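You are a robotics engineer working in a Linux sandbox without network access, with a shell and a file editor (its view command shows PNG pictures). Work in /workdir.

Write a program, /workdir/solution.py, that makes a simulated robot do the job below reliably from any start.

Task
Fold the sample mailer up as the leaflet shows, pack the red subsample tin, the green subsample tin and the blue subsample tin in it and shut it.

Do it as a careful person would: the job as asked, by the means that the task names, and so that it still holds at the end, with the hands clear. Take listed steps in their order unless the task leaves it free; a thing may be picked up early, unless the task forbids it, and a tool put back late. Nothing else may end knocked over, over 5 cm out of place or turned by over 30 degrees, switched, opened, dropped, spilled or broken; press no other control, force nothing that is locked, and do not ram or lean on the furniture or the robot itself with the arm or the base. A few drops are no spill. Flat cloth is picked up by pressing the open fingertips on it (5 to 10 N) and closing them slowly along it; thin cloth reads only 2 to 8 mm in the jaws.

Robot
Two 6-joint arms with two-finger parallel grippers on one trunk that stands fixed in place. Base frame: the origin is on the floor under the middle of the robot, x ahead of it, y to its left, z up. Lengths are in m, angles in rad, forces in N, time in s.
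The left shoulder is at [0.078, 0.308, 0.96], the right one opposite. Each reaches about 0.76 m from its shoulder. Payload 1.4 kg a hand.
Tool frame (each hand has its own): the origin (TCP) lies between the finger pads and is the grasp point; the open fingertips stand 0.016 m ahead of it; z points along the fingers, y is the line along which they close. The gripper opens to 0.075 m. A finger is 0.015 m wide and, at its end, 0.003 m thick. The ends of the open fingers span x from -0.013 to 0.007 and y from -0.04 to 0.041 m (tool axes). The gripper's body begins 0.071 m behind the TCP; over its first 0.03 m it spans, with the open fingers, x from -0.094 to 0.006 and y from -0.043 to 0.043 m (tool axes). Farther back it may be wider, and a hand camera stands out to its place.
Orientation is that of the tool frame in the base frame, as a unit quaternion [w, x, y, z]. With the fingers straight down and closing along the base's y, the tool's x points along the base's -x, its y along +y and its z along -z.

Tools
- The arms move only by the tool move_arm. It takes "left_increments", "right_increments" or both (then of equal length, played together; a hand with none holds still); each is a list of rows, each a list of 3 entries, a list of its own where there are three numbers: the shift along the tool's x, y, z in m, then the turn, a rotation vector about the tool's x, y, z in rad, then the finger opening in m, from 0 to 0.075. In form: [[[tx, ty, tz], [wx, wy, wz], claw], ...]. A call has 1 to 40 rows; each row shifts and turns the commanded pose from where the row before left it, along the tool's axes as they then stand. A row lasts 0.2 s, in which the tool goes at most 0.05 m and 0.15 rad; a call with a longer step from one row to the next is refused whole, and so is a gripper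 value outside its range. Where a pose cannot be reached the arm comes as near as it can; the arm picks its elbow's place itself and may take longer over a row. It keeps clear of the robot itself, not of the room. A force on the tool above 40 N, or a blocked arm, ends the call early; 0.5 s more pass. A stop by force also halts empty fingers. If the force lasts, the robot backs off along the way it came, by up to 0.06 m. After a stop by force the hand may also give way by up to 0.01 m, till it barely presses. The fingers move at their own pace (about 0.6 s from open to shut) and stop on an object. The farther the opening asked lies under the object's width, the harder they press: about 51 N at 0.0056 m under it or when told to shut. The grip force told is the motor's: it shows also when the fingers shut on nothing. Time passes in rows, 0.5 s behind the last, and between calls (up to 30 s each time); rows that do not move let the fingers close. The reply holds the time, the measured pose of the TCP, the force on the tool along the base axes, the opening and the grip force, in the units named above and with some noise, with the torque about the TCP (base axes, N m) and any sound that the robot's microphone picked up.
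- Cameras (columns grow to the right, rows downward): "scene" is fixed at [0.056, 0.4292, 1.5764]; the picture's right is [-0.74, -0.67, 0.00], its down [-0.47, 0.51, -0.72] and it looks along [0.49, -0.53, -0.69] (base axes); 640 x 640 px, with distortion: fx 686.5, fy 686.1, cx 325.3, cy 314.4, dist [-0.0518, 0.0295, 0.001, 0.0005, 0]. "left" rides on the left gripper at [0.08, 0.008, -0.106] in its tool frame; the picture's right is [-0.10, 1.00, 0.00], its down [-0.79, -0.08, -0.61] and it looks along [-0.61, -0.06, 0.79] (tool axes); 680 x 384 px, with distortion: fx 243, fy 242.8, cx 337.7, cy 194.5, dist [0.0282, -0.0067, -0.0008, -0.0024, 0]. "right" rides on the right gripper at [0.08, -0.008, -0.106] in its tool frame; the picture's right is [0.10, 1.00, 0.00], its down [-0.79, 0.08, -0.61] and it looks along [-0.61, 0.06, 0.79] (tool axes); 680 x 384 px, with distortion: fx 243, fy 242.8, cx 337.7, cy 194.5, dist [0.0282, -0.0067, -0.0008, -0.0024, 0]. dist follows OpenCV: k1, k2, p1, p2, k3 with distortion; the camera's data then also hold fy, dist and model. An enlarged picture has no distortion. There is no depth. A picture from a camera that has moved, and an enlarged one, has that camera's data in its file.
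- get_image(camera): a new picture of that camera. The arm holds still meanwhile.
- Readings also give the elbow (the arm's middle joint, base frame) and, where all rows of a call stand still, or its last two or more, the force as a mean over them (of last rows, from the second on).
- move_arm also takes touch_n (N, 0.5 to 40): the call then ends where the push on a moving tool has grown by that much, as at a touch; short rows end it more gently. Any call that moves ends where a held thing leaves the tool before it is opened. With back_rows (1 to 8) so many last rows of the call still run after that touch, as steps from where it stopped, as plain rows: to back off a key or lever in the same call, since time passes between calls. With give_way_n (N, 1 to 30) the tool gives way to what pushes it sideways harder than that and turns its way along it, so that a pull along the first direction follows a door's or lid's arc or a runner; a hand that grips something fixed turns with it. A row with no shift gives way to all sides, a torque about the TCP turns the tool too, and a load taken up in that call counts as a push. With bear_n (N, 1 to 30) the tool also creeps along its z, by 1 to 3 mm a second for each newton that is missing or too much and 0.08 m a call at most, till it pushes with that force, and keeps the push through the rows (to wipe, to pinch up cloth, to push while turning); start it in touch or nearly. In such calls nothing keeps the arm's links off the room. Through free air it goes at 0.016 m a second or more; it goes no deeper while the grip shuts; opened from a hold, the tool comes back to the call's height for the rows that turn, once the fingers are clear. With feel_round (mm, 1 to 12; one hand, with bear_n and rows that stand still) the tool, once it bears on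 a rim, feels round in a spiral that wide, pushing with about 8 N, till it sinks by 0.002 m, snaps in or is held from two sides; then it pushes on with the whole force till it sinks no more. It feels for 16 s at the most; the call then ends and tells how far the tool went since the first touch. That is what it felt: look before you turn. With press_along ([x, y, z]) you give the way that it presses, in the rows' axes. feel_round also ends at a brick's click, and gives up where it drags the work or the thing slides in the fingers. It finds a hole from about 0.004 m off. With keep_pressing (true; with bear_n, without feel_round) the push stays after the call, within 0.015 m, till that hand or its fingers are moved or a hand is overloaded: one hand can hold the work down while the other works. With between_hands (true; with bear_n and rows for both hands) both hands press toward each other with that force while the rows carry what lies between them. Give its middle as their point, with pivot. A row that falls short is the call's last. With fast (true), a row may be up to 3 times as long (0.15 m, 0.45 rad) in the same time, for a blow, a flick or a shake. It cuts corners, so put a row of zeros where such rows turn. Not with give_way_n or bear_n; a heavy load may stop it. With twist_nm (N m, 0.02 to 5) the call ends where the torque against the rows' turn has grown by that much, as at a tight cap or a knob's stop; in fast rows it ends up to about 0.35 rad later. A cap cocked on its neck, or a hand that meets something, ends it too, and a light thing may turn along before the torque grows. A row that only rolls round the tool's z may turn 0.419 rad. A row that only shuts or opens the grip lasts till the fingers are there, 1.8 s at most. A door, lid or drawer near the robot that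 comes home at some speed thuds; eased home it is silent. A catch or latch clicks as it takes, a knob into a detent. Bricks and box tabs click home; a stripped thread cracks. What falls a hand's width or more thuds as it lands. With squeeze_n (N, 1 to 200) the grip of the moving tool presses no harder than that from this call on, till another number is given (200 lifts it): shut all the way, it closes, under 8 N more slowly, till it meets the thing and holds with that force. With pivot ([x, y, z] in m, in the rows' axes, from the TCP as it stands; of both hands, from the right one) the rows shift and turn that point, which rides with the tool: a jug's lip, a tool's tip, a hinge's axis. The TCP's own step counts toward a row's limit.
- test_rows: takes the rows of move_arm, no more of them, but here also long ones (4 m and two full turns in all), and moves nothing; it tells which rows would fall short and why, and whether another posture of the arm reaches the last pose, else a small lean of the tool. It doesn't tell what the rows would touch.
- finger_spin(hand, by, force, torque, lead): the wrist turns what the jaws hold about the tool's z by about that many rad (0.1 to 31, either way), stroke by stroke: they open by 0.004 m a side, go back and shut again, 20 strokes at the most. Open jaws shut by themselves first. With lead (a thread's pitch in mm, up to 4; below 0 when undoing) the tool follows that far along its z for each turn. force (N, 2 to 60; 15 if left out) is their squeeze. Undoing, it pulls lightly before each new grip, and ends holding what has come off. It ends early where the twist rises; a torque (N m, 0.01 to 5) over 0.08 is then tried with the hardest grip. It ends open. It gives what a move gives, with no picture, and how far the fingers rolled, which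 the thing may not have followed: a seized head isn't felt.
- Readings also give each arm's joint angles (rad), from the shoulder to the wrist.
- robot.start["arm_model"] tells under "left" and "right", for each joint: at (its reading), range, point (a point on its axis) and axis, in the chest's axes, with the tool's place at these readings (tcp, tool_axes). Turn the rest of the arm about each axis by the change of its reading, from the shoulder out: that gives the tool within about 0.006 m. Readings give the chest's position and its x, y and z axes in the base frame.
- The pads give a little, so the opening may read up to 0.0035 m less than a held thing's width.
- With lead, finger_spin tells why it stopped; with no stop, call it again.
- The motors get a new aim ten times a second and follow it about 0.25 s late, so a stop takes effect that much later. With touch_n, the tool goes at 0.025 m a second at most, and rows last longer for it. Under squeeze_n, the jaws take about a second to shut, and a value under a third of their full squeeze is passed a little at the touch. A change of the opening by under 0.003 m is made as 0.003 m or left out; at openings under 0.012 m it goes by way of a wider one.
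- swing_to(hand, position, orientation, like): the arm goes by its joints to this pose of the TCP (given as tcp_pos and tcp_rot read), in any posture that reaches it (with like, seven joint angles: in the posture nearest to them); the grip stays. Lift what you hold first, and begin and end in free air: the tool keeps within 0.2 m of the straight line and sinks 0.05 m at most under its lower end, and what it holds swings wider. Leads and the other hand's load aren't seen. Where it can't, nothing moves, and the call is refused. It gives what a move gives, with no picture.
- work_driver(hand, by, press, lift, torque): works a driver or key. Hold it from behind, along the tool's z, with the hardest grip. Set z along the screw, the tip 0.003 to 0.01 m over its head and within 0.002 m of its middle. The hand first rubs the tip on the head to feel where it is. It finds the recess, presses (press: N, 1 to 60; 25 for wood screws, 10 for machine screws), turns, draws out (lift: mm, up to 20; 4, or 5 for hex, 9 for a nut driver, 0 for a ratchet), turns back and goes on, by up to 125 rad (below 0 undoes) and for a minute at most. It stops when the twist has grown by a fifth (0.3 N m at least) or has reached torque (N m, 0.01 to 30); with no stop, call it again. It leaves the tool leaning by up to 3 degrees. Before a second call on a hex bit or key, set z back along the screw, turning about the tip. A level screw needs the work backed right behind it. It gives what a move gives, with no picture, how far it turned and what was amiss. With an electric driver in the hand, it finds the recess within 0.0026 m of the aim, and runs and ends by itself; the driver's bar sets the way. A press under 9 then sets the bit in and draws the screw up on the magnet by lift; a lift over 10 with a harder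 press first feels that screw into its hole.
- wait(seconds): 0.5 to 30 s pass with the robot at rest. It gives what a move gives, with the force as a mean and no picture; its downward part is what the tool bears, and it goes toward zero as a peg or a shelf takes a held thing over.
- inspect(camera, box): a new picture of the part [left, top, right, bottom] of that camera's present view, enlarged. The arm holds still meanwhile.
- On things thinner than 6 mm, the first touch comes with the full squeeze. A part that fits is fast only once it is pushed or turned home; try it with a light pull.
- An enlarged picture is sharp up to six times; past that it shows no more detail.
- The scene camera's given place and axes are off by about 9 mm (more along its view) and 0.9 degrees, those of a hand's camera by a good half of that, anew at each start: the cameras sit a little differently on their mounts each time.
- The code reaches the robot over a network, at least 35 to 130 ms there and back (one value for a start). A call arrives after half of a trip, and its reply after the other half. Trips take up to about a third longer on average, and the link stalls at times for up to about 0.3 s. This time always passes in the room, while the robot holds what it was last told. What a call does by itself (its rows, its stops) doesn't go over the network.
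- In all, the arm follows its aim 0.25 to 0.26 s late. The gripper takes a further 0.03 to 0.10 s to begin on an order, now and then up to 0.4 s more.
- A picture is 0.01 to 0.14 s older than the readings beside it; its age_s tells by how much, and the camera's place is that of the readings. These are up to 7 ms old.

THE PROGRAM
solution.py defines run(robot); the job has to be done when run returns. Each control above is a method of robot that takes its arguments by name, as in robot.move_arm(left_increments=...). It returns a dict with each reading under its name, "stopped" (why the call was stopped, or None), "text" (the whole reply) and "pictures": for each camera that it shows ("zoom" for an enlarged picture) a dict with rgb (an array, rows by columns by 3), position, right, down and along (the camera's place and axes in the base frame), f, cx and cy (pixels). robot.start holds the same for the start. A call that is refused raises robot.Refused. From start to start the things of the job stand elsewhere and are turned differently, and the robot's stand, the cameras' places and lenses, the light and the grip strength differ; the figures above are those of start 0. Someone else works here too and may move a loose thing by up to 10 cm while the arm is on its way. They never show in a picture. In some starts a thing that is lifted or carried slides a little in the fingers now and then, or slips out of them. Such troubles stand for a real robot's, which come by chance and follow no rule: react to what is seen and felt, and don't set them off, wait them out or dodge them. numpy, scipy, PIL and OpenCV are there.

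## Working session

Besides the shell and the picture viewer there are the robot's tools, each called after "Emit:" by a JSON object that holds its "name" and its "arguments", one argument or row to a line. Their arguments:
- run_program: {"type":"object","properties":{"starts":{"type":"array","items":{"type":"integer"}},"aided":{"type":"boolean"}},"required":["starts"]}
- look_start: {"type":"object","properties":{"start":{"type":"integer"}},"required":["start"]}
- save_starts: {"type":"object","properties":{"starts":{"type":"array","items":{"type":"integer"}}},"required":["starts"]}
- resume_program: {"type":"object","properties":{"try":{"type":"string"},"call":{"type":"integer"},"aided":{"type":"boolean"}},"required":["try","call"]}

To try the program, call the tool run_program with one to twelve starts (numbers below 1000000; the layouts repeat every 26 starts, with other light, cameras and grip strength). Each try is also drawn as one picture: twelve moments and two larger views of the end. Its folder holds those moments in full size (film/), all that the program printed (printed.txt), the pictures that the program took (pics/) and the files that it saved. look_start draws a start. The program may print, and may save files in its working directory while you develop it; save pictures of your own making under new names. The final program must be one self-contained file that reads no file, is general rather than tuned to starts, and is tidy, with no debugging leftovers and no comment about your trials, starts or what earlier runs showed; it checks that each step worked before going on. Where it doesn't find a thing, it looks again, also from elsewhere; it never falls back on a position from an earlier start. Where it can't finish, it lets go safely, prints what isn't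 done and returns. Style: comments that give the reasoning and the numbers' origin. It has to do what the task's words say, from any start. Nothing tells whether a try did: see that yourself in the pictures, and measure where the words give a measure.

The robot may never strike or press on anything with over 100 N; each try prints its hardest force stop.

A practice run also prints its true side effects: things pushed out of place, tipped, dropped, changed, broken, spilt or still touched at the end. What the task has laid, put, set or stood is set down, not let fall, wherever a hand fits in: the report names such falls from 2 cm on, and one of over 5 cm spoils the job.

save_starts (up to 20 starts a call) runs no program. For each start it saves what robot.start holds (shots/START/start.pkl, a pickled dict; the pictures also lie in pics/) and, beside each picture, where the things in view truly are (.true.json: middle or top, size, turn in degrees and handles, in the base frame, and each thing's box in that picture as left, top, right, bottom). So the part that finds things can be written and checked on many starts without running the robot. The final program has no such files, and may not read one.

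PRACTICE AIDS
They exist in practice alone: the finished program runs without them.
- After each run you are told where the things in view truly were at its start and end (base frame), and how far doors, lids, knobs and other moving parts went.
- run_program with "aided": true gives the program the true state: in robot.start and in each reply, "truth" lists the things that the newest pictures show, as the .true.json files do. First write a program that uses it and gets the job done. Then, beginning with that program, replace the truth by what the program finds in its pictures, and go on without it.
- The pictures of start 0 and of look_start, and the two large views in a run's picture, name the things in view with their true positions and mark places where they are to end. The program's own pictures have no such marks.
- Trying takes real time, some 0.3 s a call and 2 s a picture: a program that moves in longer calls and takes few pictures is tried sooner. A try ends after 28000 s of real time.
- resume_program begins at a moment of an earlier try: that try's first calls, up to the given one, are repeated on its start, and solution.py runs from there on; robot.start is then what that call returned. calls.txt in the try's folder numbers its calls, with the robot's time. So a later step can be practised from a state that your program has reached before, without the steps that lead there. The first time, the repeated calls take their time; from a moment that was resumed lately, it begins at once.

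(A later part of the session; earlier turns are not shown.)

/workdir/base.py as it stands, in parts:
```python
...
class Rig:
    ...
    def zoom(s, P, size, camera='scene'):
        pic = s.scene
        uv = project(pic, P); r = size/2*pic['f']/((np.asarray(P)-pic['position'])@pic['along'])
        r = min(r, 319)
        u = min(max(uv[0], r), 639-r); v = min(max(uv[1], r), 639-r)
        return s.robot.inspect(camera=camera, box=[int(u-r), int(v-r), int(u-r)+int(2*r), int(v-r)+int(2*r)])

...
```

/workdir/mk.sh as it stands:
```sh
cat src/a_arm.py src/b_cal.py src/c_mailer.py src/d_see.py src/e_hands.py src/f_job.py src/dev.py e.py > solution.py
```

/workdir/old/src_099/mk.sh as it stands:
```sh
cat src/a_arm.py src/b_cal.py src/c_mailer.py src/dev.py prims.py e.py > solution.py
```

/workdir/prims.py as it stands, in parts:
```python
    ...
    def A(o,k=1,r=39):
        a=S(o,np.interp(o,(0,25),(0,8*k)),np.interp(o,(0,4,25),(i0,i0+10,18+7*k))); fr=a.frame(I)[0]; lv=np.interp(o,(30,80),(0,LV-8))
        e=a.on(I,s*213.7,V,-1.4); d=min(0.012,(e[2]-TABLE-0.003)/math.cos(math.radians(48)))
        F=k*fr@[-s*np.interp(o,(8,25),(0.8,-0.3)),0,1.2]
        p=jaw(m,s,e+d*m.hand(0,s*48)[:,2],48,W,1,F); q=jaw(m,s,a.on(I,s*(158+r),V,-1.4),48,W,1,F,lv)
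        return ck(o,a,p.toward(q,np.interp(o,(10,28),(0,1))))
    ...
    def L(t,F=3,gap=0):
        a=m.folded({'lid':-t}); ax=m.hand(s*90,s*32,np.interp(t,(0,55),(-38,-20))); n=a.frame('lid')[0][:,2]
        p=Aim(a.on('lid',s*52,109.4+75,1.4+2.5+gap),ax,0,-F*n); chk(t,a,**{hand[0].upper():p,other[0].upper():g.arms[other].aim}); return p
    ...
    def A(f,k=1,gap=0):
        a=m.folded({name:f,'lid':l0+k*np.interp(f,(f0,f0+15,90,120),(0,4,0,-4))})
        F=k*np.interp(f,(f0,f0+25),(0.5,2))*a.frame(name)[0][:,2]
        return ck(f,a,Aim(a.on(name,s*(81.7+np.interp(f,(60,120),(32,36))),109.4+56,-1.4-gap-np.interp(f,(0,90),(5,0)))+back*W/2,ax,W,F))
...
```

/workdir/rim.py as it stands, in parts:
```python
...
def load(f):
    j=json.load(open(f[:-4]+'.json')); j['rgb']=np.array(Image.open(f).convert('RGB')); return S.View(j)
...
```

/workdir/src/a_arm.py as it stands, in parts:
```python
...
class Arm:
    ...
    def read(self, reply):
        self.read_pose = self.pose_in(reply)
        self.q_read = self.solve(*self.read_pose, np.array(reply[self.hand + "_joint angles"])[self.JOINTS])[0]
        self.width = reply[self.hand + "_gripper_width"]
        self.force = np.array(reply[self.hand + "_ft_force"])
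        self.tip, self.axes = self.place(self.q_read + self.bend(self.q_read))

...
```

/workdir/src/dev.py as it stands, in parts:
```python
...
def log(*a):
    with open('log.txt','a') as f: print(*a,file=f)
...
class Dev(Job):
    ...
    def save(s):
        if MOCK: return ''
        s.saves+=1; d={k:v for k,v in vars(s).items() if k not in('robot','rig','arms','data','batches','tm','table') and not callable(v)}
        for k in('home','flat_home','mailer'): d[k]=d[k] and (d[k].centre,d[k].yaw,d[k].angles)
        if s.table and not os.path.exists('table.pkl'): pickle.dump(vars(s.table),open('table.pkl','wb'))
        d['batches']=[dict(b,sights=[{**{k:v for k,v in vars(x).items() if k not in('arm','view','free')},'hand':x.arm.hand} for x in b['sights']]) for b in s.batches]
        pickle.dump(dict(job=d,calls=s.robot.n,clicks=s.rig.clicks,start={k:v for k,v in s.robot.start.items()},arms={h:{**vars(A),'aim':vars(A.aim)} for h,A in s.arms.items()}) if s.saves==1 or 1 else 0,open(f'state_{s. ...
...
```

```bash
cd /workdir && for d in runs/*_start*; do n=${d##*start}; if [ $((n % 26)) = 22 ] && [ -f $d/log.txt ]; then echo $d $(grep -h -m2 -i "home\|edge" $d/log.txt | cut -c1-160); fi; done | tail; cat src/dev.py | sed -n 1,197p
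```

```text
runs/128_start48 edge 0.242 near 0 blank [ 0.37 -0.07] -100
runs/151_start178 edge 0.242 near 0 blank [ 0.37 -0.07] -100
runs/156_start204 edge 0.242 near [0 0] blank [ 0.37 -0.07] -100


import pickle, json, os, glob, time, traceback, sys
MOCK=os.getcwd().startswith('/tmp/mock')
def log(*a):
    with open('log.txt','a') as f: print(*a,file=f)
def things(rep):
    t=rep.get('truth') or []
    return t if isinstance(t, list) else t['things']
SHORT={'fw':'front','bw':'back','l':'lid','tf':'tuck'}
for _h in HANDS: SHORT.update({_h[0]+k:_h+' '+v for k,v in dict(fe='front ear',be='back ear',ow='outer',wt='top',iw='inner',lw='wing').items()})
LONG={v:k for k,v in SHORT.items()}
def truth_mailer(ts):
    T={t['name']:t for t in ts}
    if 'sample mailer' not in T: return None
    t=T['sample mailer']; c=np.array(t['centre']); yaw=t['yaw']; ys=[]
    for n,x in T.items():
        if n.endswith(('outer wall','front wall','back wall')):
            a=x['axis']; ys.append(math.degrees(math.atan2(a[1],a[0])))
    if ys: yaw=yaw+np.clip(np.mean([(y-yaw+45)%90-45 for y in ys]),-.5,.5)
    c[2]=TABLE
    return c,yaw,t.get('tilt') or 0
def truth_angles(ts): return {SHORT[''.join(w[0] for w in t['name'].split()[2:])]:t['now'] for t in ts if 'now' in t and t['name'].startswith('sample mailer')}
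class Tap:
    LIM=32
    def __init__(s,robot,n=0): s._r=robot; s.n=n; s.start=robot.start; s.Refused=robot.Refused; s.shots=[]; s.pics=0; s.last=robot.start; s.clock=0
    def __getattr__(s,name):
        f=getattr(s._r,name)
        def call(**kw):
            s.n+=1
            try: r=s.last=f(**kw)
            except s.Refused as e: log('  REFUSED',s.n,name,str(e)[:120]); raise
            if name=='swing_to': log('   swing',s.n,kw['hand'][0],np.round((np.array(r[kw['hand']+'_tcp_pos'])-kw['position'])*1000).astype(int),round(r['time']-s.clock,1))
            s.n+=0; s.clock=r.get('time',s.clock)
            if name=='wait' and 'steady_sight' in [f.name for f in traceback.extract_stack()]: log('   sway')
            if name in('inspect','get_image'): s.shots=s.shots[-1:]+[r]; s.pics+=1
            if r.get('heard'): log('  SOUND',s.n,str(r['heard'])[:60])
            if r.get('stopped'): log('  STOP',s.n,r['stopped'].replace('stopped in ','').replace('the force on the tool passed its limit','force')[:45])
            for h in HANDS:
                F=np.array(r.get(h+'_ft_force',[0]))
                if name=='move_arm' and np.linalg.norm(F)>Tap.LIM: log('   F',s.n,h[0],np.round(F).astype(int))
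            for key in r:
                if "out of reach" in key: log("  FAR",s.n,key[:200],str(r[key])[:200])
                if not key.startswith(("left","right","stopped","text","time","chest","heard","truth","pictures","arm_model","taken","stops so far")) and "times;" not in key: log("  KEY",s.n,key[:60],str(r[key])[:100])
            return r
        return call
class Halt(Exception): pass
EDGES=[.385,.34,.29,.29,.24,.29,.335,.29,.29,.34,.29,.29,.24,.24,.34,.29,.29,.39,.29,.29,.245,.295,.24,.24,.34,.34]
MOVES=[]
_send=Rig.send; _move=Rig.move
def _logged(self,paths,**kw):
    q0={h:self.arms[h].q.copy() for h in paths}; r=_move(self,paths,**kw)
    if not MOCK:
        st=[f.name for f in traceback.extract_stack()][-3:-1]
        for h in paths:
            A=self.arms[h]; MOVES.append(dict(h=h,call=self.robot.n,by=st,kw=kw,q0=q0[h],q=A.q,err=A.q_read-A.q,lead=A.lead,play=A.play,tip=A.tip-A.aim.tip,push=A.aim.push,extra=A.extra,stop=r,at=A.aim.tip,F=A.force))
    return r
Rig.move=_logged
_settle=Rig.settle
def _settled(self,*hands):
    e0={h:self.arms[h].tip-self.arms[h].aim.tip for h in hands}; _settle(self,*hands)
    for h in hands*(not MOCK):
        A=self.arms[h]; MOVES.append(dict(h=h,call=self.robot.n,by=[traceback.extract_stack()[-2].name,'settle'],kw={},before=e0[h],tip=A.tip-A.aim.tip,at=A.aim.tip,F=A.force,stop=None))
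Rig.settle=_settled
class Dev(Job):
    STRICT=False; VISION=False
    def setup(s):
        s.data=[]; s.shift=(np.zeros(3),np.zeros(3),0.0); s.stage=0; s.what=''; s.said={}; s.saves=0
        ts=things(s.robot.start); s.n=s.layout=None; s.aided=bool(ts)
        if ts:
            c=truth_mailer(ts)[0]
            s.layout=min(range(26),key=lambda n:np.linalg.norm(np.array(json.load(open(f'/workdir/shots/{n}/pics/000_scene.true.json'))['things'][0]['centre'])-c))
            tins=[np.array(t['centre']) for t in ts if 'tin' in t['name']]; s.true_tins={c:np.r_[p[:2],TABLE] for c,p in zip(COLOURS,tins)}
    def mine(s,p): a,b,d=s.shift; return rot('z',d)@(np.array(p)-a)+b
    def true_now(s,views,guess):
        ts=[t for v in views for t in v.truth]; tm=truth_mailer(ts); ang=truth_angles(ts)
        m=Mailer(s.mine(tm[0]),tm[1]+s.shift[2],{**guess.angles,**ang}) if tm else guess.folded(ang)
        if 'back' not in ang and 'lid' in ang:
            t=next(t for t in ts if t['name']=='sample mailer lid'); p=m.flat('base',s.mine(t['pivot']))
            ang['back']=math.degrees(math.atan2(p[2],p[1]-51.5)); m=m.folded(ang)
        return m,ang,tm
    def record(s,kind,views,**kw):
        if MOCK: return
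        s.data.append(dict(kind=kind,what=s.what,call=s.robot.n,views=[(v.index,v.place,v.axes) for v in views],hands={h:(A.tip,A.axes,A.width) for h,A in s.arms.items()},holder=s.holder,latched=set(s.latched),**kw)); pickle.dump(s.data,open('data.pkl','wb'))
    def see(s,hand,points=None):
        x=super().see(hand,points); x.view.index=s.robot.pics-1; x.view.truth=things(s.robot.last); return x
    def measure(s,guess,expected):
        if MOCK:
            s.robot.pics+=2
            guess=s.robot._r.noisy(s,guess,expected)
            class F: x=0; mailer=lambda x:guess
            return F
        t=time.time(); n=s.robot.n; fit=super().measure(guess,expected); m=fit.mailer(fit.x); views=[x.view for x in fit.evidence]; pack=lambda m:(m.centre,m.yaw,m.angles); ag=fit.agreement(); bad=''
        if s.aided:
            T,ang,tm=s.true_now(views,m); s.record('look',views,guess=pack(guess),expected=expected,truth=pack(T),seen=list(ang),posed=tm is not None,tilt=tm and tm[2])
            p=T.flat('base',m.centre); bad=' '.join(f'{LONG[k]}!{v:.0f}' for k,v in ang.items() if abs(v-m.angles[k])>7 and k in fit.names)+(f' !{p[0]:.0f},{p[1]:.0f}' if np.abs(p[:2]).max()>4.5 else '')+(f" t{tm[2]}" if tm and tm[2] and tm[2]>2 else '')
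        else: s.record('look',views,guess=pack(guess),expected=expected,truth=pack(m),seen=[],posed=False,tilt=0)
        h=s.flat_home if s.stage<4 and s.flat_home else s.home; d=h.flat('base',m.centre); ch={k:v for k,v in m.angles.items() if abs(v-s.said.get(k,0))>4.5 or k in expected}; s.said.update(ch)
        log(f"   {s.robot.n} M{d[0]:.0f},{d[1]:.0f},{wrap(m.yaw-h.yaw):.0f}",' '.join(f'{LONG[k]}={v:.0f}' for k,v in ch.items()),bad,f'ag{ag:.2f}'*int(ag<.8),'WIDE'*(s.robot.n>n+2))
        return fit
    def survey(s):
        if not MOCK:
            super().survey(); log(f'   edge {s.edge:.3f} near {np.round(1000*(s.home.centre-s.flat_home.centre)[:2]).astype(int)} blank',np.round(s.mailer.centre[:2],2),round(s.mailer.yaw)); return
        T=Mailer(*truth_mailer(things(s.robot.start))[:2]); G=globals(); G['find_flat']=lambda *a:T; G['front_edge']=lambda e:EDGES[s.layout]; G['TableMap']=lambda *a:s; super().survey()
    def calibrate(s,count):
        if MOCK:
            for hand,arm in s.arms.items():
                s.rig.travel({OTHER[hand]: Aim([0.32, 0.36 * arm.side, 0.92], DOWN, 0.0)})
                aims=calibration_aims(arm,s.mailer.at(*MIDDLE),count,[],s.random) if s.robot._r.full else []
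                if s.robot._r.full and len(aims)<count: print('few aims',hand,len(aims))
                for aim in aims: s.rig.travel({hand:aim})
            s.batches.append(dict(sights=[])); s.stand_back(*HANDS); return
        super().calibrate(count); b=s.batches[-1]; txt=''
        if s.aided:
            tm=truth_mailer([t for x in b['sights'] for t in x.view.truth]); s.shift=(tm[0],b['centre'],wrap(b['yaw']-tm[1])); txt=f"{np.round((b['centre']-tm[0])[:2]*1000)} {s.shift[2]:.1f}"
        log('   cal',txt,len(b['sights']),'/',2*count+4,'miss',f"{max(x.miss for x in b['sights']):.1f}")
        s.record('cal',[x.view for x in b['sights']],truth=(b['centre'],b['yaw']))
    def bare(s,spot,radius):
        return spot[0]+radius<{13:.635-.19*spot[1],20:.675+.06*spot[1],4:.7,12:.72+.22*spot[1],22:.71+.22*spot[1],23:.7+.1*spot[1]}.get(s.layout,1)
    def find_tins(s,colours=COLOURS):
        if MOCK: list(s.viewpoints()) if s.stage in(0,9) else 0; s.stand_back(*HANDS); s.tins={**s.true_tins,**s.tins}; return
        n=s.robot.n; old=dict(s.tins); super().find_tins(colours)
        log(f'   tins({s.robot.n-n})',*[c[0]+(str(np.round((s.tins[c]-old[c])[:2]*1000).astype(int)) if c in old else str(np.round(s.tins[c][:2],2))) for c in colours],*([f'@{np.round(s.mailer.flat("base",s.tins[c])[:2]).astype(int)}' for c in colours if s.in_box(s.tins[c])]))
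    def draw_in(s,colour,hand):
        log('   draw',colour); super().draw_in(colour,hand)
    def tin_at(s,colour,hand,guess):
        if MOCK: return 1,guess
        p=super().tin_at(colour,hand,guess)
        if guess[2]>TABLE+.01: log('   held',f'{p[0]:.2f}',np.round(s.mailer.axes.T@(p[1]-guess)*1000).astype(int)[:2])
        elif p[0]<.8: log('   no',colour,s.robot.n,f'{p[0]:.2f}')
        return p
    def pick_tin(s,colour,*a):
        hand,grip,lean=r=super().pick_tin(colour,*a); A=s.arms[hand]
        if not MOCK:
            ax=unit(A.axes[:,0]*[1,1,0]); log(f'   grip L{lean} tip{(A.tip-grip.tip)@ax*1000:.0f},{(A.tip-grip.tip)[2]*1000:.0f} w{A.width*1000:.1f}')
        return r
    def shot(s,camera):
        v=View(s.robot.get_image(camera=camera)['pictures'][camera]); v.truth=things(s.robot.last); return v
    def peek(s,camera='scene'):
        s.mailer=s.true_now([s.shot(camera)],s.mailer)[0]; return s.mailer
    def trace(s,first=0,last=9999,cams=('scene','left','right')):
        move=s.rig.move; s.count=0; s.tm=s.mailer
        def traced(paths,**kw):
            r=move(paths,**kw); s.count+=1
            if first<=s.count<=last:
                m,ang,tm=s.true_now([s.shot(c) for c in cams],s.tm); d=s.mailer.flat('base',m.centre); ch={k:v for k,v in ang.items() if abs(v-s.tm.angles[k])>1.5}; s.tm=m
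                log(f"#{s.count} L{traceback.extract_stack()[-2].name[:5]}",*[h[0]+str(np.round(s.mailer.axes.T@(s.arms[h].tip-s.arms[h].aim.tip)*1000).astype(int)).replace('  ',' ') for h in paths],f"M{d[0]:.0f},{d[1]:.0f},{wrap(m.yaw-s.mailer.yaw):.0f}"+(f" t{tm[2]}" if tm and tm[2] else ''),' '.join(f'{LONG[k]}={v:.0f}' for k,v in ch.items()))
            return r
        s.rig.move=traced; return s
    def save(s):
        if MOCK: return ''
        s.saves+=1; d={k:v for k,v in vars(s).items() if k not in('robot','rig','arms','data','batches','tm','table') and not callable(v)}
        for k in('home','flat_home','mailer'): d[k]=d[k] and (d[k].centre,d[k].yaw,d[k].angles)
        if s.table and not os.path.exists('table.pkl'): pickle.dump(vars(s.table),open('table.pkl','wb'))
        d['batches']=[dict(b,sights=[{**{k:v for k,v in vars(x).items() if k not in('arm','view','free')},'hand':x.arm.hand} for x in b['sights']]) for b in s.batches]
        pickle.dump(dict(job=d,calls=s.robot.n,clicks=s.rig.clicks,start={k:v for k,v in s.robot.start.items()},arms={h:{**vars(A),'aim':vars(A.aim)} for h,A in s.arms.items()}) if s.saves==1 or 1 else 0,open(f'state_{s.robot.n}.pkl','wb'))
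    def attempt(s,what,move):
        s.save(); s.what=what; log(f"{s.robot.n} {what}")
        if MOCK: print(what) if s.robot._r.verbose else None
        try: move()
        except (Trouble,s.robot.Refused) as e:
            where=[f.name for f in traceback.extract_tb(e.__traceback__)][2:]
            log('  TROUBLE',s.robot.n,str(e)[:45],*[A.width for A in s.arms.values() if 'tin' in str(e)],'/'.join(where))
            if MOCK: raise
            if s.STRICT:
                s.edge and s.look(stay=HANDS); raise Halt
            def again(): raise Trouble('')
            Job.attempt(s,what,again)
    def go(s,last=99):
        t=time.time()
        try:
            for s.stage,steps in list(enumerate(s.stages()))[s.stage:last+1]: s.work_through(steps)
            s.save(); log('DONE')
        except Halt: pass
        except Trouble as e:
            log('GIVEN UP',e)
            if MOCK: raise
        except Exception:
            log('CRASH',repr(sys.exc_info()[1])[:200],[(f.name,f.lineno) for f in traceback.extract_tb(sys.exc_info()[2])[-3:]])
            if MOCK: raise
        pickle.dump(MOVES,open('moves.pkl','wb'))
        import resource; log('MB',resource.getrusage(0).ru_maxrss//1000,'calls',s.robot.n,'pics',s.robot.pics,'time',round(s.robot.clock),'real',round(time.time()-t))
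def begin(robot):
    Tap.now=Tap(robot); job=Dev(Tap.now); job.setup(); return job
def resume(robot,run,call=None):
    fs=glob.glob(f'/workdir/runs/{run}*/state_{call or "*"}.pkl')
    ds=(pickle.load(open(f,'rb')) for f in fs); here=np.r_[robot.start['left_tcp_pos'],robot.start['right_tcp_pos']]
    d=min(ds,key=lambda d:np.linalg.norm(np.r_[d['arms']['left']['read_pose'][0],d['arms']['right']['read_pose'][0]]-here))
    Tap.now=r=Tap(robot,d['calls']); r.start=d['start']; s=Dev(r); s.data=[]; vars(s).update(d['job']); s.tries=Counter(s.tries); s.rig.clicks=d['clicks']
    for k in('home','flat_home','mailer'): setattr(s,k,getattr(s,k) and Mailer(*getattr(s,k)))
    for h,v in d['arms'].items(): vars(s.arms[h]).update(v); s.arms[h].aim=Aim(**v['aim'])
    for b in s.batches:
        for i,x in enumerate(b['sights']):
            y=b['sights'][i]=Sight.__new__(Sight); vars(y).update(x); y.arm=s.arms[x['hand']]; y.view=View(d['start']['pictures']['left'])
    s.aided=bool(things(robot.start)); s.grey=d['job'].get('grey',s.grey)
    for f in glob.glob(f'/workdir/runs/{run}*/table.pkl')[:1]: s.table=TableMap.__new__(TableMap); vars(s.table).update(pickle.load(open(f,'rb')))
    return s
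```

```bash
cd /workdir && sed -n '/^class Rig/,$p' src/a_arm.py
```

```text
class Rig:
    """Moves both arms through aims given in true coordinates."""

    def __init__(self, robot):
        self.robot = robot
        self.arms = {hand: Arm(robot.start, hand) for hand in HANDS}
        self.clicks = 0         # how many have been heard
        self.adrift = set()     # the hands whose commanded pose is not known

    def send(self, poses, **options):
        """Play commanded poses (per hand a list of TCP, axes, opening). Returns why it stopped, or None."""
        rows, ends = {hand: [] for hand in poses}, {hand: [] for hand in poses}
        now = {hand: self.arms[hand].command for hand in poses}
        for step in zip(*poses.values()):
            step = dict(zip(poses, step))
            spin = {hand: rotvec(now[hand][1].T @ step[hand][1]) for hand in poses}
            parts = max(math.ceil(max(np.linalg.norm(step[hand][0] - now[hand][0]) / 0.049,
                                      np.linalg.norm(spin[hand]) / 0.148, 1)) for hand in poses)
            for hand, (tcp, _, opening) in step.items():
                shift = (tcp - now[hand][0]) / parts
                for _ in range(parts):
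                    at, axes = now[hand]
                    rows[hand].append([(axes.T @ shift).tolist(), (spin[hand] / parts).tolist(),
                                       float(np.clip(opening, 0, 0.075))])
                    now[hand] = at + shift, axes @ turn(spin[hand] / parts)
                    ends[hand].append(now[hand])
        for first in range(0, len(next(iter(rows.values()))), 40):
            reply = self.robot.move_arm(**{hand + "_increments": rows[hand][first:first + 40] for hand in rows},
                                        **options)
            for hand in rows:
                self.arms[hand].command = ends[hand][first:first + 40][-1]
            stop = self.heed(reply, rows)
            if stop:
                return stop
        return None

    def wait(self, seconds):
        self.heed(self.robot.wait(seconds=seconds), ())

    def heed(self, reply, moved):
        """Take in a reply. The only stop that is no trouble is that of a thing leaving the fingers."""
        for arm in self.arms.values():
            arm.read(reply)
        self.clicks += str(reply.get("heard")).count("click")
        stop = "an arm fell short of its way" if any("out of reach" in key for key in reply) else reply["stopped"]
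        holding = {hand: arm.aim for hand, arm in self.arms.items() if hand not in moved and arm.aim.push.any()}
        if not stop and any(aim.push[2] < -17 and self.arms[hand].force[2] < 5 for hand, aim in holding.items()):
            stop = "the holding hand has let up"    # as after an overload between calls, which no reply tells
        if stop:
            self.adrift = set(HANDS)
            self.anchor(HANDS)
            if "left the tool" not in stop:
                raise Trouble(stop)
            if holding:     # any stop makes both arms let up
                self.move(holding)
        return stop

    def anchor(self, hands):
        """Rows count from the commanded pose, which a stop leaves unknown. A swing to where the hand is sets it."""
        for arm in (self.arms[hand] for hand in hands if hand in self.adrift):
            arm.rest_here(arm.aim.opening)
            with suppress(self.robot.Refused):
                self.robot.swing_to(hand=arm.hand, position=arm.command[0].tolist(),
                                    like=np.insert(arm.q, 2, 0).tolist(),
                                    orientation=np.roll(Rotation.from_matrix(arm.command[1]).as_quat(), 1).tolist())
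                self.adrift.remove(arm.hand)

    def move(self, paths, step=0.03, swing=0.12, hold=0, leaning=False, **options):
        """Go through each hand's aims in straight lines, the hands in step."""
        paths = {hand: path if isinstance(path, list) else [path] for hand, path in paths.items()}
        before = {hand: dict(vars(self.arms[hand])) for hand in paths}
        poses, length = {hand: [] for hand in paths}, max(map(len, paths.values()))
        try:
            for i in range(length):
                legs = {hand: (self.arms[hand].aim, path[min(i, len(path) - 1)]) for hand, path in paths.items()}
                count = max(math.ceil(max(np.linalg.norm(b.tip - a.tip) / step,
                                          np.linalg.norm(rotvec(a.axes.T @ b.axes)) / swing,
                                          np.linalg.norm(b.push - a.push) / 2.5, 1) - 1e-6) for a, b in legs.values())
                marks = list(range(1, count + 1))
                if i == length - 1 and any(np.linalg.norm(b.tip - a.tip) > 0.013 * count for a, b in legs.values()):
                    # Stopped abruptly, the arm would overshoot and stick there.
                    marks[-1:] = count - 0.4, count - 0.1, count
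                for hand, (a, b) in legs.items():
                    for k in marks:
                        aim = a.toward(b, k / count)
                        if not leaning:
                            self.arms[hand].extra = before[hand]["extra"] * (1 - k / count) * (i == 0)
                        poses[hand].append(self.arms[hand].command_for(aim) + (aim.opening,))
        except OutOfReach:
            for hand in paths:
                vars(self.arms[hand]).update(before[hand])
            raise
        return self.send({hand: path + path[-1:] * hold for hand, path in poses.items()}, **options)

    def follow(self, hand, path, most=6.0, within=0.006, **options):
        """Keep a hand to a path against an uncertain load: sideways it gives 8 mm for each newton."""
        arm = self.arms[hand]
        for aim in path:
            for _ in range(3):
                stop = self.move({hand: aim}, leaning=True, **options)
                if stop:
                    return stop
                miss = np.linalg.norm(arm.tip - aim.tip)
                arm.learn(most)
                if miss < within:
                    break
        return None

    def crank(self, hand, path, first, last, lead=10.0, most=4.0, **options):
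        """Swing a flap along path(angle), never aiming more than lead degrees ahead of the hand.

        A soft arm that aims far ahead cuts the corner and slips off the flap.
        Returns the angle that the hand has got to.
        """
        arm = self.arms[hand]
        angles = np.arange(first, last + lead, 2.0)
        tips = np.array([path(angle).tip for angle in angles])
        now, stalled = first, 0
        while now < last - 3 and stalled < 5:
            if self.move({hand: path(min(now + lead, last))}, step=0.008, leaning=True, **options):
                break
            arm.learn(most)
            reached = angles[np.linalg.norm(tips - arm.tip, axis=1).argmin()]
            now, stalled = max(now, reached), 0 if reached > now else stalled + 1
        return now

    def travel(self, goals, hold=0):
        """Go to far aims through free air, joint by joint, which never runs into a joint's end."""
        self.anchor(goals)
        paths = {}
        ends = {hand: self.arms[hand].posture(goal, self.arms[hand].q) for hand, goal in goals.items()}
        count = max(math.ceil(np.abs((ends[hand] - self.arms[hand].q) / [0.1, 0.1, 0.12, 0.13, 0.12, 0.12]).max())
                    for hand in goals)
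        for hand, goal in goals.items():
            arm = self.arms[hand]
            between = [arm.q + (ends[hand] - arm.q) * k / count for k in range(1, count)]
            paths[hand] = [Aim(*arm.place(q + arm.bend(q)), goal.opening) for q in between] + [goal]
        starts = {hand: self.arms[hand].q for hand in goals}
        if not self.move(paths, step=0.1, swing=0.3, hold=hold):
            for hand, start in starts.items():      # no two arms sag alike: learn it from the joints that moved
                arm = self.arms[hand]
                arm.sag = arm.sag + 0.2 * np.clip(arm.q_read - arm.q, -0.03, 0.03) * (np.abs(arm.q - start) > 0.02)

    def jaws(self, hand, opening, rows=3, **options):
        """Work the fingers and leave the arm's command as it is."""
        arm = self.arms[hand]
        arm.aim = arm.aim.but(opening=opening)
        return self.send({hand: [arm.command + (opening,)] * rows}, **options)

    def settle(self, hand):
        """Take up what friction has left of the way to the aim. A joint that comes unstuck jumps by
        2 mm or more, so this takes some tries. A hand that stays far off is held off by something."""
        arm, misses = self.arms[hand], []
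        while len(misses) < 4:
            misses.append(arm.tip - arm.aim.tip)
            far = np.linalg.norm(misses[-1])
            if far < 0.0022 or len(misses) > 2 and far > max(0.005, 3 * np.linalg.norm(misses[-1] - misses[-2])):
                return
            self.send({hand: [arm.nudge() + (arm.aim.opening,)]})
```

```bash
cd /workdir && awk '{printf "%s:%s:%s ", $1,$2,substr($4,1,3)} NR%12==0{print ""}' runs/160_start412/calls.txt | sed -n 10,22p; ls runs/160_start412/pics | grep png | sed -n 70,130p | tr '\n' ' '; cat pic.py; ls runs/160_start412/film
```

```text
109:170.2:get 110:174.5:mov 111:179.1:mov 112:179.2:get 113:182.6:mov 114:182.7:get 115:186.4:mov 116:186.6:get 117:191.7:mov 118:191.8:get 119:194.6:mov 120:194.7:get 
121:199.7:mov 122:199.8:get 123:206.3:mov 124:206.5:get 125:206.7:get 126:207.7:get 127:207.8:get 128:208.0:ins 129:208.1:ins 130:208.3:ins 131:210.6:mov 132:212.2:mov 
133:213.0:mov 134:214.0:mov 135:216.2:mov 136:218.0:mov 137:221.7:mov 138:223.1:mov 139:225.9:mov 140:228.3:mov 141:228.4:ins 142:228.6:ins 143:233.2:mov 144:234.6:mov 
145:236.8:mov 146:238.7:mov 147:242.3:mov 148:243.7:mov 149:246.7:mov 150:248.8:mov 151:248.9:ins 152:249.0:ins 153:256.1:mov 154:257.5:mov 155:259.7:mov 156:261.5:mov 
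157:264.0:mov 158:265.4:mov 159:268.6:mov 160:273.3:mov 161:273.4:ins 162:273.5:ins 163:281.4:mov 164:283.8:mov 165:284.8:mov 166:285.6:mov 167:286.5:mov 168:287.5:mov 
169:290.1:mov 170:295.4:mov 171:296.8:mov 172:297.6:mov 173:298.4:mov 174:299.2:mov 175:300.1:mov 176:301.1:mov 177:301.9:mov 178:303.3:mov 179:304.2:mov 180:305.0:mov 
181:306.0:mov 182:307.0:mov 183:307.9:mov 184:309.1:mov 185:309.9:mov 186:310.7:mov 187:312.1:mov 188:313.6:mov 189:315.0:mov 190:316.4:mov 191:317.9:mov 192:319.5:mov 
193:322.1:wai 194:325.9:mov 195:331.4:mov 196:335.2:mov 197:336.6:mov 198:337.6:mov 199:338.4:mov 200:339.5:mov 201:342.3:mov 202:342.4:ins 203:342.6:ins 204:344.9:ins 
205:345.1:ins 206:378.5:mov 207:379.9:mov 208:382.6:mov 209:387.7:mov 210:389.1:mov 211:390.1:mov 212:391.6:mov 213:392.5:mov 214:393.3:mov 215:394.3:mov 216:395.1:mov 
217:396.0:mov 218:396.8:mov 219:397.9:mov 220:398.7:mov 221:399.5:mov 222:400.5:mov 223:401.4:mov 224:402.2:mov 225:403.6:mov 226:404.5:mov 227:405.3:mov 228:406.7:mov 
229:408.1:mov 230:409.6:mov 231:410.4:mov 232:411.2:mov 233:412.6:mov 234:414.2:mov 235:415.1:mov 236:415.9:mov 237:418.5:wai 238:421.9:mov 239:427.4:mov 240:431.2:mov 
241:432.7:mov 242:433.5:mov 243:434.3:mov 244:437.1:mov 245:437.2:ins 246:437.4:ins 247:443.4:mov 248:444.3:mov 249:445.2:swi 250:446.1:swi 251:447.5:mov 252:448.5:mov 
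253:449.3:mov 254:450.2:swi 255:451.9:mov 256:452.9:mov 257:454.4:mov 258:456.0:mov 259:456.8:swi 260:461.0:mov 261:461.1:ins 262:461.2:ins 263:468.4:mov 264:470.4:mov 
283_zoom.png 300_zoom.png 301_zoom.png 327_zoom.png 328_zoom.png 352_zoom.png 353_zoom.png 379_zoom.png 380_zoom.png 407_zoom.png 408_zoom.png 434_zoom.png 435_zoom.png 460_zoom.png 461_zoom.png 486_zoom.png 487_zoom.png 509_zoom.png 510_zoom.png 537_zoom.png 538_zoom.png """python3 pic.py run call[,call..] [width] : pictures of the looks that ended at these calls"""
import sys,glob,pickle
from PIL import Image,ImageDraw
d=glob.glob('runs/'+sys.argv[1]+'*')[0]; D=pickle.load(open(d+'/data.pkl','rb')); W=int(sys.argv[3]) if len(sys.argv)>3 else 600
fs=sorted((f for f in glob.glob(d+'/pics/*.png') if not f.split('/')[-1].startswith('000_')),key=lambda p:int(p.split('/')[-1].split('_')[0]))
rows=[]
for c in map(int,sys.argv[2].split(',')):
    e=min(D,key=lambda e:abs(e['call']-c)); ix=[v[0] for v in e['views']][:3]
    if ix[-1]+1<len(fs) and 'scene' in fs[ix[-1]+1]: ix.append(ix[-1]+1)
    row=[]
    for i in ix:
        im=Image.open(fs[i]).convert('RGB')
        if 'scene' in fs[i]: im=im.crop((130,230,530,456))
        im=im.resize((W,W*384//680),Image.LANCZOS).point(lambda v:int(255*(v/255)**0.8)); ImageDraw.Draw(im).text((4,4),f"{e['call']} {e['what']}",fill=(255,255,0)); row.append(im)
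    rows.append(row)
M=Image.new('RGB',(W*max(map(len,rows)),W*384//680*len(rows)))
for j,r in enumerate(rows):
    for i,im in enumerate(r): M.paste(im,(i*W,j*(W*384//680)))
M.save('v/m.png')
00_0s.png
01_30s.png
02_73s.png
03_94s.png
04_121s.png
05_186s.png
06_237s.png
07_345s.png
08_444s.png
09_555s.png
10_769s.png
11_810s.png
```

```bash
cd /workdir && grep -h -A4 "crease the back wall" runs/15[16]_start*/log.txt | grep -E "^ +[0-9]+ M" | awk '{print $2,$3,$4,$5}' | tr '\n' ';'; echo; for f in runs/1[2-5]*_start*/log.txt; do c=$(grep -c "crease the back wall" $f); [ $c -gt 1 ] && echo $f $c && grep -A8 -m1 "crease the back wall" $f | cut -c1-120; done | head -80
```

```text
M12,1,3 fw=10 bw=31 ;M13,3,5 fw=52  ;M-1,2,1 fw=9 bw=31 ;M-1,3,2 fw=52  ;M4,-2,3 fw=7 bw=31 ;M5,2,5 fw=50  ;M-10,-5,2 fw=8 bw=31 ;M-9,-3,3 fw=51  ;M-3,-1,2 fw=9 bw=30 ;M-3,-1,2 fw=53  ;M0,-1,1 fw=11 bw=2 ;M2,-2,1 fw=12 bw=27 ;M2,-1,2 fw=41  ;M-7,1,1 fw=9 bw=32 ;M-7,3,2 fw=51  ;M-0,-3,2 fw=15 bw=31 ;M-1,-2,3 fw=51  ;M15,-22,8 fw=10 bw=3 ;M16,-22,8 fw=13 bw=34 ;M16,-19,9 fw=51  ;M4,1,1 fw=9 bw=31 ;M5,2,2 fw=52  ;M1,-3,1 fw=10 bw=31 ;M2,-1,2 fw=52  ;M1,-6,1 fw=10 bw=32 ;M3,-2,3 fw=48  ;M-2,-3,1 fw=9 bw=31 ;M0,1,4 fw=48  ;M1,2,3 fw=9 bw=32 ;M1,2,3 fw=10  ;M4,-12,4 fw=10 bw=5 ;M4,-11,5 fw=14 bw=33 ;M5,-9,7 fw=50  ;M15,-21,5 fw=10 bw=2 ;M17,-21,6 fw=12 bw=32 ;M11,-8,6 fw=15 bw=36 rfe=-0;M5,-2,3 fw=10 bw=31 liw!15;M7,1,5 fw=50 liw!15 ;M6,-1,1 fw=9 bw=31 ;M6,-1,2 fw=52  ;M15,-3,4 fw=10 bw=33 ;M16,-1,6 fw=51  ;M2,5,5 fw=10 bw=32 ;M3,7,7 fw=48  ;M17,-5,1 fw=10 bw=31 ;M17,-3,3 fw=50  ;M5,1,2 fw=8 bw=31 ;M5,3,3 fw=9  ;M5,-1,3 fw=9 bw=30 ;M6,2,4 fw=50  ;
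runs/121_start30/log.txt 2
175 crease the back wall
   182 M5,1,0    
   198 M10,-9,4 fw=14 bw=2   
198 crease the back wall
   205 M8,-7,4 fw=27 rfe=9 bw!10 fw!10 t10 ag0.74 
   221 M10,-7,5 fw=9 bw=31 rfe=2   
221 raise the front wall
   240 M11,-4,6 fw=52   
240 raise the back wall
runs/121_start39/log.txt 5
165 crease the back wall
   172 M-2,-5,-1    
   188 M-2,-4,-0 fw=11 bw=2   
188 crease the back wall
   195 M-3,-4,-1 fw=57 bw!11 fw!10 t11 ag0.72 
   211 M-1,-3,-0 fw=11 bw=2   
211 crease the back wall
   218 M-2,-4,-0 fw=48 bw!10 fw!9 t10 ag0.78 
   234 M-1,-4,-0 fw=10 bw=10   
runs/123_start56/log.txt 2
178 crease the back wall
   216 M10,-6,4 fw=16 bw=7 fw!8  
216 crease the back wall
   258 M9,-5,5 fw=8 bw=34   
258 raise the front wall
   276 M9,-3,6 fw=51   
276 raise the back wall
   283 M10,-3,5    
   301 M10,-10,5 bw=135 l=5 rlw=-18   
runs/128_start37/log.txt 2
139 crease the back wall
   181 M4,-2,2 fw=8 bw=6   
181 crease the back wall
   224 M5,-2,3 fw=8 bw=34   
224 raise the front wall
   243 M6,1,4 fw=52   
243 raise the back wall
   250 M6,1,4    
   272 M4,-8,5 bw=135 rlw=-16   
runs/128_start45/log.txt 2
210 crease the back wall
  STOP 215 row 5 (left hand): force at 40 N (the reading
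  TROUBLE 215 stopped in row 5 (left hand): the force on th crack_back/press_down/_logged/move/send
   221 M-3,-2,-1    
221 crease the back wall
   263 M2,-2,2 fw=10 bw=30   
263 raise the front wall
   281 M3,2,3 fw=50   
281 raise the back wall
runs/128_start48/log.txt 2
164 crease the back wall
   197 M7,-21,7 fw=10 bw=0   
197 crease the back wall
   239 M8,-21,8 fw=13 bw=33   
239 raise the front wall
   257 M9,-18,9 fw=49   
257 raise the back wall
   264 M9,-17,9    
   284 M10,-24,9 bw=136 rlw=-17   
runs/132_start91/log.txt 4
167 crease the back wall
   206 M-2,-2,1 fw=10 bw=2   
206 crease the back wall
   248 M-2,-2,1 fw=11 bw=2   
248 crease the back wall
   288 M-1,-3,1 fw=11 bw=18   
288 crease the back wall
   329 M-1,-4,1 fw=11 bw=34   
329 raise the front wall
runs/148_start143/log.txt 4
170 crease the back wall
   210 M2,-2,1 fw=12 bw=2   
210 crease the back wall
   251 M2,-2,1 fw=12 bw=2   
251 crease the back wall
   294 M3,-2,1 fw=11 bw=18   
294 crease the back wall
   336 M3,-3,1 fw=11 bw=33   
336 raise the front wall
```

```bash
cd /workdir && ls runs/160_start412/pics | grep png | sed -n 45,72p | tr '\n' ' '; python3 - <<'E'
from PIL import Image,ImageDraw
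import glob
d='runs/160_start412/'
fs=sorted(glob.glob(d+'pics/*zoom.png'),key=lambda p:int(p.split('/')[-1].split('_')[0]))
sel=[f for f in fs if 180<int(f.split('/')[-1].split('_')[0])<302]
print(sel)
W=420;H=W*384//680
M=Image.new('RGB',(W*4,H*((len(sel)+3)//4)+420))
for i,f in enumerate(sel):
    im=Image.open(f).convert('RGB').resize((W,H)); ImageDraw.Draw(im).text((4,4),f.split('/')[-1],fill=(255,255,0)); M.paste(im,(i%4*W,i//4*H))
for i,n in enumerate(['05_186s','06_237s','07_345s','08_444s']):
    M.paste(Image.open(d+'film/'+n+'.png').convert('RGB').crop((20,120,440,540)),(i*W,M.size[1]-420))
M.save('v/m.png')
E
```

```text
131_left.png 135_right.png 137_right.png 140_right.png 142_right.png 144_right.png 147_right.png 149_left.png 150_right.png 151_left.png 152_right.png 153_zoom.png 154_zoom.png 155_zoom.png 168_zoom.png 169_zoom.png 179_zoom.png 180_zoom.png 191_zoom.png 192_zoom.png 235_zoom.png 236_zoom.png 237_zoom.png 239_zoom.png 282_zoom.png 283_zoom.png 300_zoom.png 301_zoom.png ['runs/160_start412/pics/191_zoom.png', 'runs/160_start412/pics/192_zoom.png', 'runs/160_start412/pics/235_zoom.png', 'runs/160_start412/pics/236_zoom.png', 'runs/160_start412/pics/237_zoom.png', 'runs/160_start412/pics/239_zoom.png', 'runs/160_start412/pics/282_zoom.png', 'runs/160_start412/pics/283_zoom.png', 'runs/160_start412/pics/300_zoom.png', 'runs/160_start412/pics/301_zoom.png']
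```

View /workdir/v/m.png

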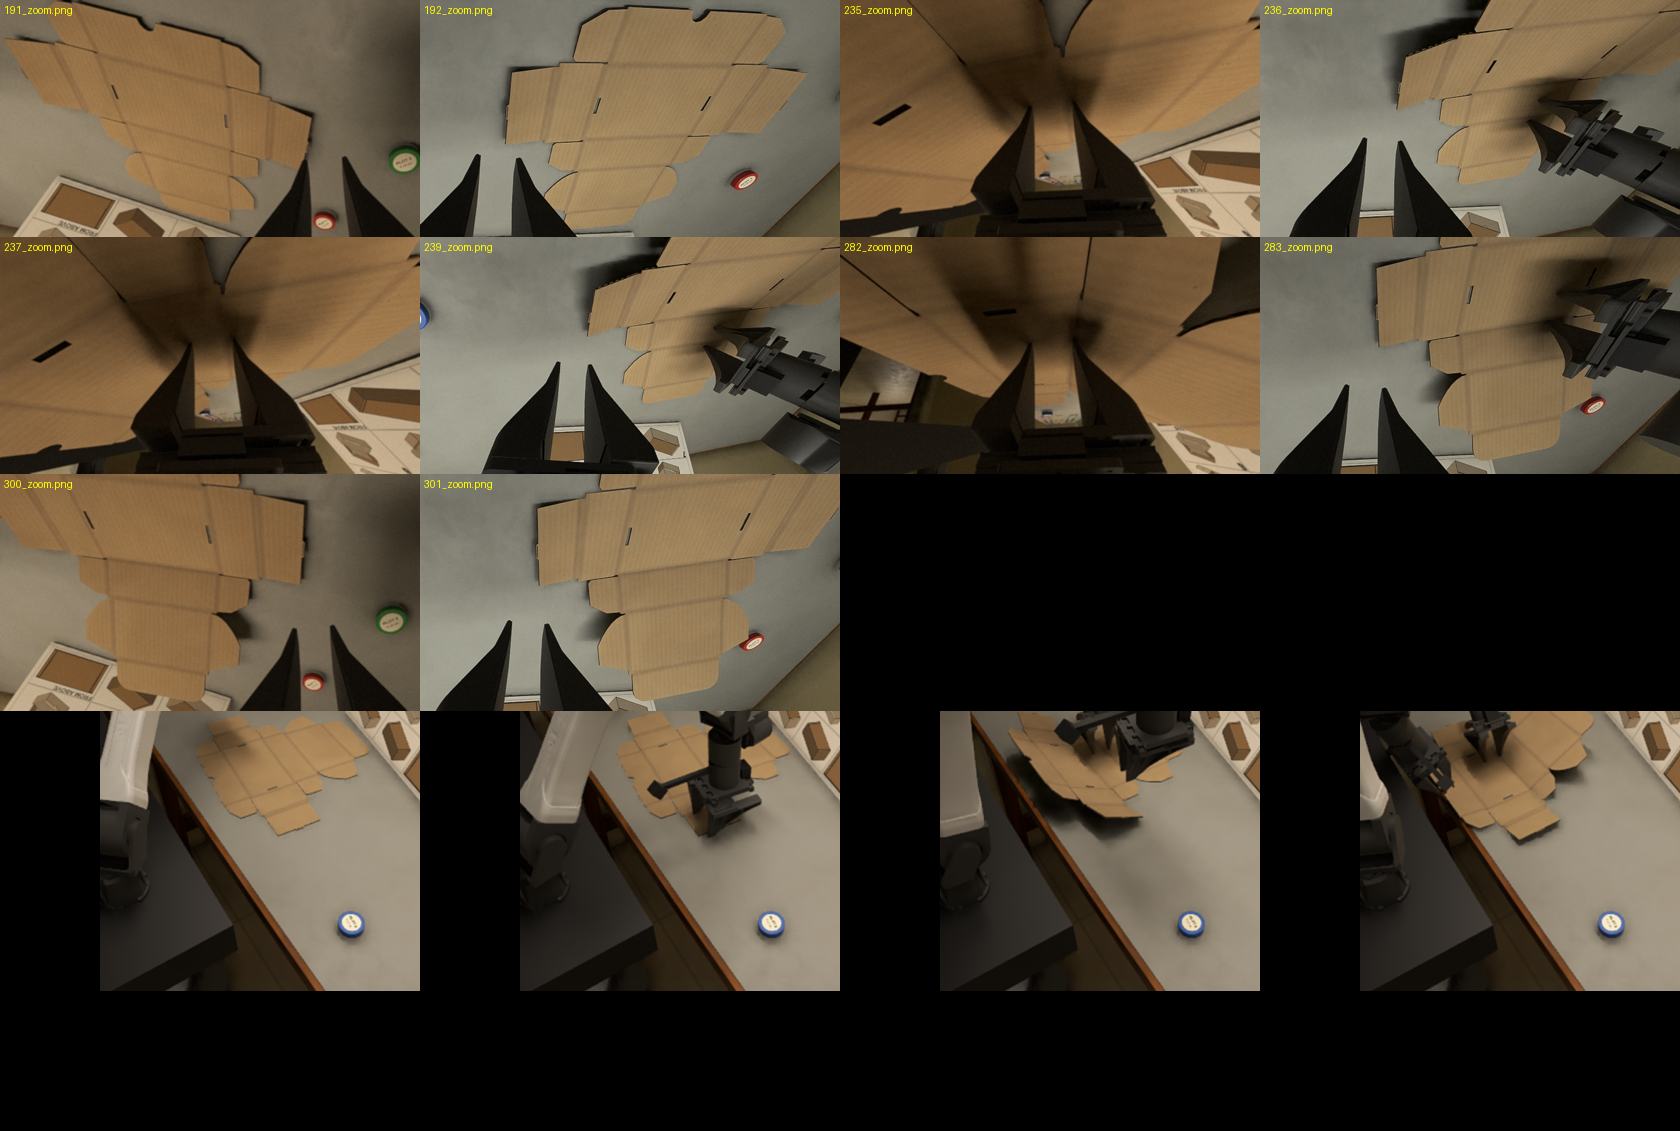

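```bash
cd /workdir && python3 - <<'E'
import glob,pickle,re
rows=[]
for d in sorted(glob.glob('runs/1[3-5]*_start*')):
    try: D=pickle.load(open(d+'/data.pkl','rb')); L=open(d+'/log.txt').read()
    except Exception: continue
    prev=None
    for e in D:
        if e['kind']!='look': continue
        if e['what']=='raise the front wall' and prev is not None and prev['what']!='raise the front wall':
            c,y,a=prev['truth']; rows.append((round(c[0],3),round(c[1],3),round(y),d[5:],L.count('raise the front wall'), 'short' in L))
        prev=e
for r in sorted(rows)[:22]: print(r)
print(len(rows))
E
cat > e.py <<'E'
def run(robot):
    from scipy.spatial.transform import Rotation as R
    q = robot.start['right_tcp_rot']; A = R.from_quat(q[1:] + q[:1]).as_matrix()
    print(robot.start['right_tcp_pos'])
    for dx in (0, 0.004, 0.008, 0.012, 0.016, 0.02, 0.025, 0.03):
        rows = [[(A.T @ v).tolist(), [0, 0, 0], 0.026] for v in [[dx, 0, 0]] + [[0, 0, -0.01]] * 7]
        print(dx, robot.test_rows(right_increments=rows)['text'][:260].replace('\n', ' '))
E
sh mk.sh
```

```text
(np.float64(0.367), np.float64(-0.031), -90, '151_start221', 1, False)
(np.float64(0.368), np.float64(-0.03), -90, '152_start247', 1, False)
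(np.float64(0.37), np.float64(-0.031), -90, '151_start195', 1, False)
(np.float64(0.37), np.float64(-0.03), -90, '151_start169', 3, False)
(np.float64(0.371), np.float64(-0.027), -94, '132_start91', 1, False)
(np.float64(0.372), np.float64(-0.033), -95, '148_start143', 1, False)
(np.float64(0.374), np.float64(-0.03), -91, '151_start169', 3, False)
(np.float64(0.375), np.float64(-0.09), -90, '152_start325', 1, False)
(np.float64(0.376), np.float64(-0.09), -90, '152_start273', 1, False)
(np.float64(0.38), np.float64(-0.091), -90, '152_start299', 1, False)
(np.float64(0.396), np.float64(-0.044), -88, '151_start178', 1, False)
(np.float64(0.398), np.float64(-0.044), -90, '156_start204', 3, False)
(np.float64(0.399), np.float64(-0.029), -94, '152_start202', 1, False)
(np.float64(0.4), np.float64(-0.032), -93, '148_start150', 1, False)
(np.float64(0.407), np.float64(-0.029), -94, '151_start176', 1, False)
(np.float64(0.408), np.float64(-0.032), -92, '132_start98', 1, False)
(np.float64(0.409), np.float64(-0.032), -91, '156_start203', 1, False)
(np.float64(0.411), np.float64(-0.04), -90, '156_start205', 2, False)
(np.float64(0.411), np.float64(-0.03), -95, '148_start138', 1, True)
(np.float64(0.413), np.float64(-0.03), -93, '148_start140', 1, False)
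(np.float64(0.414), np.float64(-0.034), -93, '141_start111', 1, False)
(np.float64(0.414), np.float64(-0.033), -95, '141_start77', 1, True)
70
```

Emit:
{"name": "resume_program", "arguments": {
  "try": "160_start412",
  "call": 247,
  "aided": true
}}

```text
start 412: the program ran to its end; ended at 444 s after 8 calls; force stops 0; side effects: mailer is still touched; mailer back is still touched; picture: runs/161_start412/film.png
truly, at the start (base frame, m): sample mailer middle [0.363, -0.067, 0.741], turned -100.0 degrees; subsample tin middle [0.536, 0.131, 0.749], turned 132.0 degrees; sample mailer inside top [0.367, -0.068, 0.743], turned -100.0 degrees; subsample tin middle [0.425, 0.221, 0.749], turned 113.0 degrees; subsample tin middle [0.338, -0.47, 0.749], turned -102.0 degrees; sample mailer left front ear middle [0.304, 0.057, 0.741], turned to -0.0 degrees (shut 90.0, open 0.0); sample mailer front wall middle [0.284, -0.054, 0.741], turned to 0.0 degrees (shut 90.0, open 0.0); sample mailer left outer wall middle [0.383, 0.053, 0.741], turned to -0.0 degrees (shut 90.0, open 0.0); sample mailer left wall top middle [0.389, 0.085, 0.741], turned to -0.0 degrees (shut 90.0, open 0.0); sample mailer left inner wall middle [0.394, 0.116, 0.741], turned to -0.0 degrees (shut 90.0, open 0.0); sample mailer right front ear middle [0.266, -0.165, 0.741], turned to -0.0 degrees (shut 90.0, open 0.0); sample mailer right outer wall middle [0.342, -0.188, 0.741], turned to -0.0 degrees (shut 90.0, open 0.0); sample mailer right wall top middle [0.337, -0.22, 0.741], turned to -0.0 degrees (shut 90.0, open 0.0); sample mailer right inner wall middle [0.331, -0.251, 0.741], turned to -0.0 degrees (shut 90.0, open 0.0); sample mailer left back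 ear middle [0.46, 0.03, 0.741], turned to 0.0 degrees (shut 90.0, open 0.0); sample mailer right back ear middle [0.422, -0.192, 0.741], turned to 0.0 degrees (shut 90.0, open 0.0)
truly, at the end (base frame, m): sample mailer middle [0.346, -0.024, 0.742], turned -89.0 degrees; subsample tin middle [0.593, 0.224, 0.749], turned 143.0 degrees; sample mailer inside top [0.35, -0.023, 0.743], turned -89.0 degrees; subsample tin middle [0.432, 0.321, 0.749], turned 129.0 degrees; subsample tin middle [0.338, -0.47, 0.749], turned -102.0 degrees; sample mailer back wall middle [0.423, -0.022, 0.755], turned to 27.8 degrees (shut 90.0, open 0.0); sample mailer left back ear middle [0.419, 0.09, 0.754], turned to 0.3 degrees (shut 90.0, open 0.0); sample mailer left outer wall middle [0.343, 0.099, 0.742], turned to 0.7 degrees (shut 90.0, open 0.0); sample mailer front wall middle [0.266, -0.025, 0.746], turned to 8.4 degrees (shut 90.0, open 0.0); sample mailer right front ear middle [0.269, -0.138, 0.746], turned to 0.0 degrees (shut 90.0, open 0.0); sample mailer left wall top middle [0.342, 0.131, 0.742], turned to -0.6 degrees (shut 90.0, open 0.0); sample mailer lid middle [0.493, -0.021, 0.792], turned to 0.2 degrees (shut 90.0, open 0.0); sample mailer left front ear middle [0.265, 0.087, 0.746], turned to 0.0 degrees (shut 90.0, open 0.0); sample mailer left lid wing middle [0.491, 0.083, 0.792], turned to 0.6 degrees (shut 90.0, open 0.0); sample mailer left inner wall middle [0.342, 0.162, 0.748], turned to 12.6 degrees (shut 90.0, open 0.0); sample mailer right outer wall middle [0.348, -0.146, 0.742], turned to 0.7 degrees (shut 90.0, open 0.0)
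truly, parts that move: sample mailer left front ear turns from 90 (shut) to 0 (open) degrees: -0 at the start, -0 to -0 on the way, 0 at the end; sample mailer front wall turns from 90 (shut) to 0 (open) degrees: 0 at the start, 0 to 15.9 on the way, 8.4 at the end; sample mailer left outer wall turns from 90 (shut) to 0 (open) degrees: -0 at the start, -0.2 to 4.3 on the way, 0.7 at the end; sample mailer left wall top turns from 90 (shut) to 0 (open) degrees: -0 at the start, -0.9 to 3.4 on the way, -0.6 at the end; sample mailer left inner wall turns from 90 (shut) to 0 (open) degrees: -0 at the start, -0 to 37.3 on the way, 12.6 at the end; sample mailer right front ear turns from 90 (shut) to 0 (open) degrees: -0 at the start, -0 to -0 on the way, 0 at the end; sample mailer right outer wall turns from 90 (shut) to 0 (open) degrees: -0 at the start, -0.1 to 2.6 on the way, 0.7 at the end; sample mailer right wall top turns from 90 (shut) to 0 (open) degrees: -0 at the start, -0.6 to 2.7 on the way, -0.5 at the end
[0.2282, -0.0597, 0.8299]
0 right hand would fall short: row 5, 6, 7, 8 (row 5: the arm would meet the robot's body; short by 0.009 m and 0.0 rad; no clear posture reaches the last pose from here; it does with the tool turned by [-0.192, 0.175, -0.035] rad about the base axes)
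0.004 right hand would fall short: row 5, 6, 7, 8 (row 5: the arm would meet the robot's body; short by 0.004 m and 0.0 rad; no clear posture reaches the last pose from here; it does with the tool turned by [-0.192, 0.175, -0.035] rad about the base axes)
0.008 right hand would fall short: row 6, 7, 8 (row 6: the arm would meet the robot's body; short by 0.01 m and 0.0 rad; no clear posture reaches the last pose from here; it does with the tool turned by [-0.244, 0.0, -0.105] rad about the base axes)
0.012 right hand would fall short: row 7, 8 (row 7: the arm would meet the robot's body; short by 0.01 m and 0.0 rad; no clear posture reaches the last pose from here; it does with the tool turned by [-0.244, 0.0, -0.105] rad about the base axes)
0.016 every row is in reach
0.02 every row is in reach
0.025 every row is in reach
0.03 every row is in reach
```

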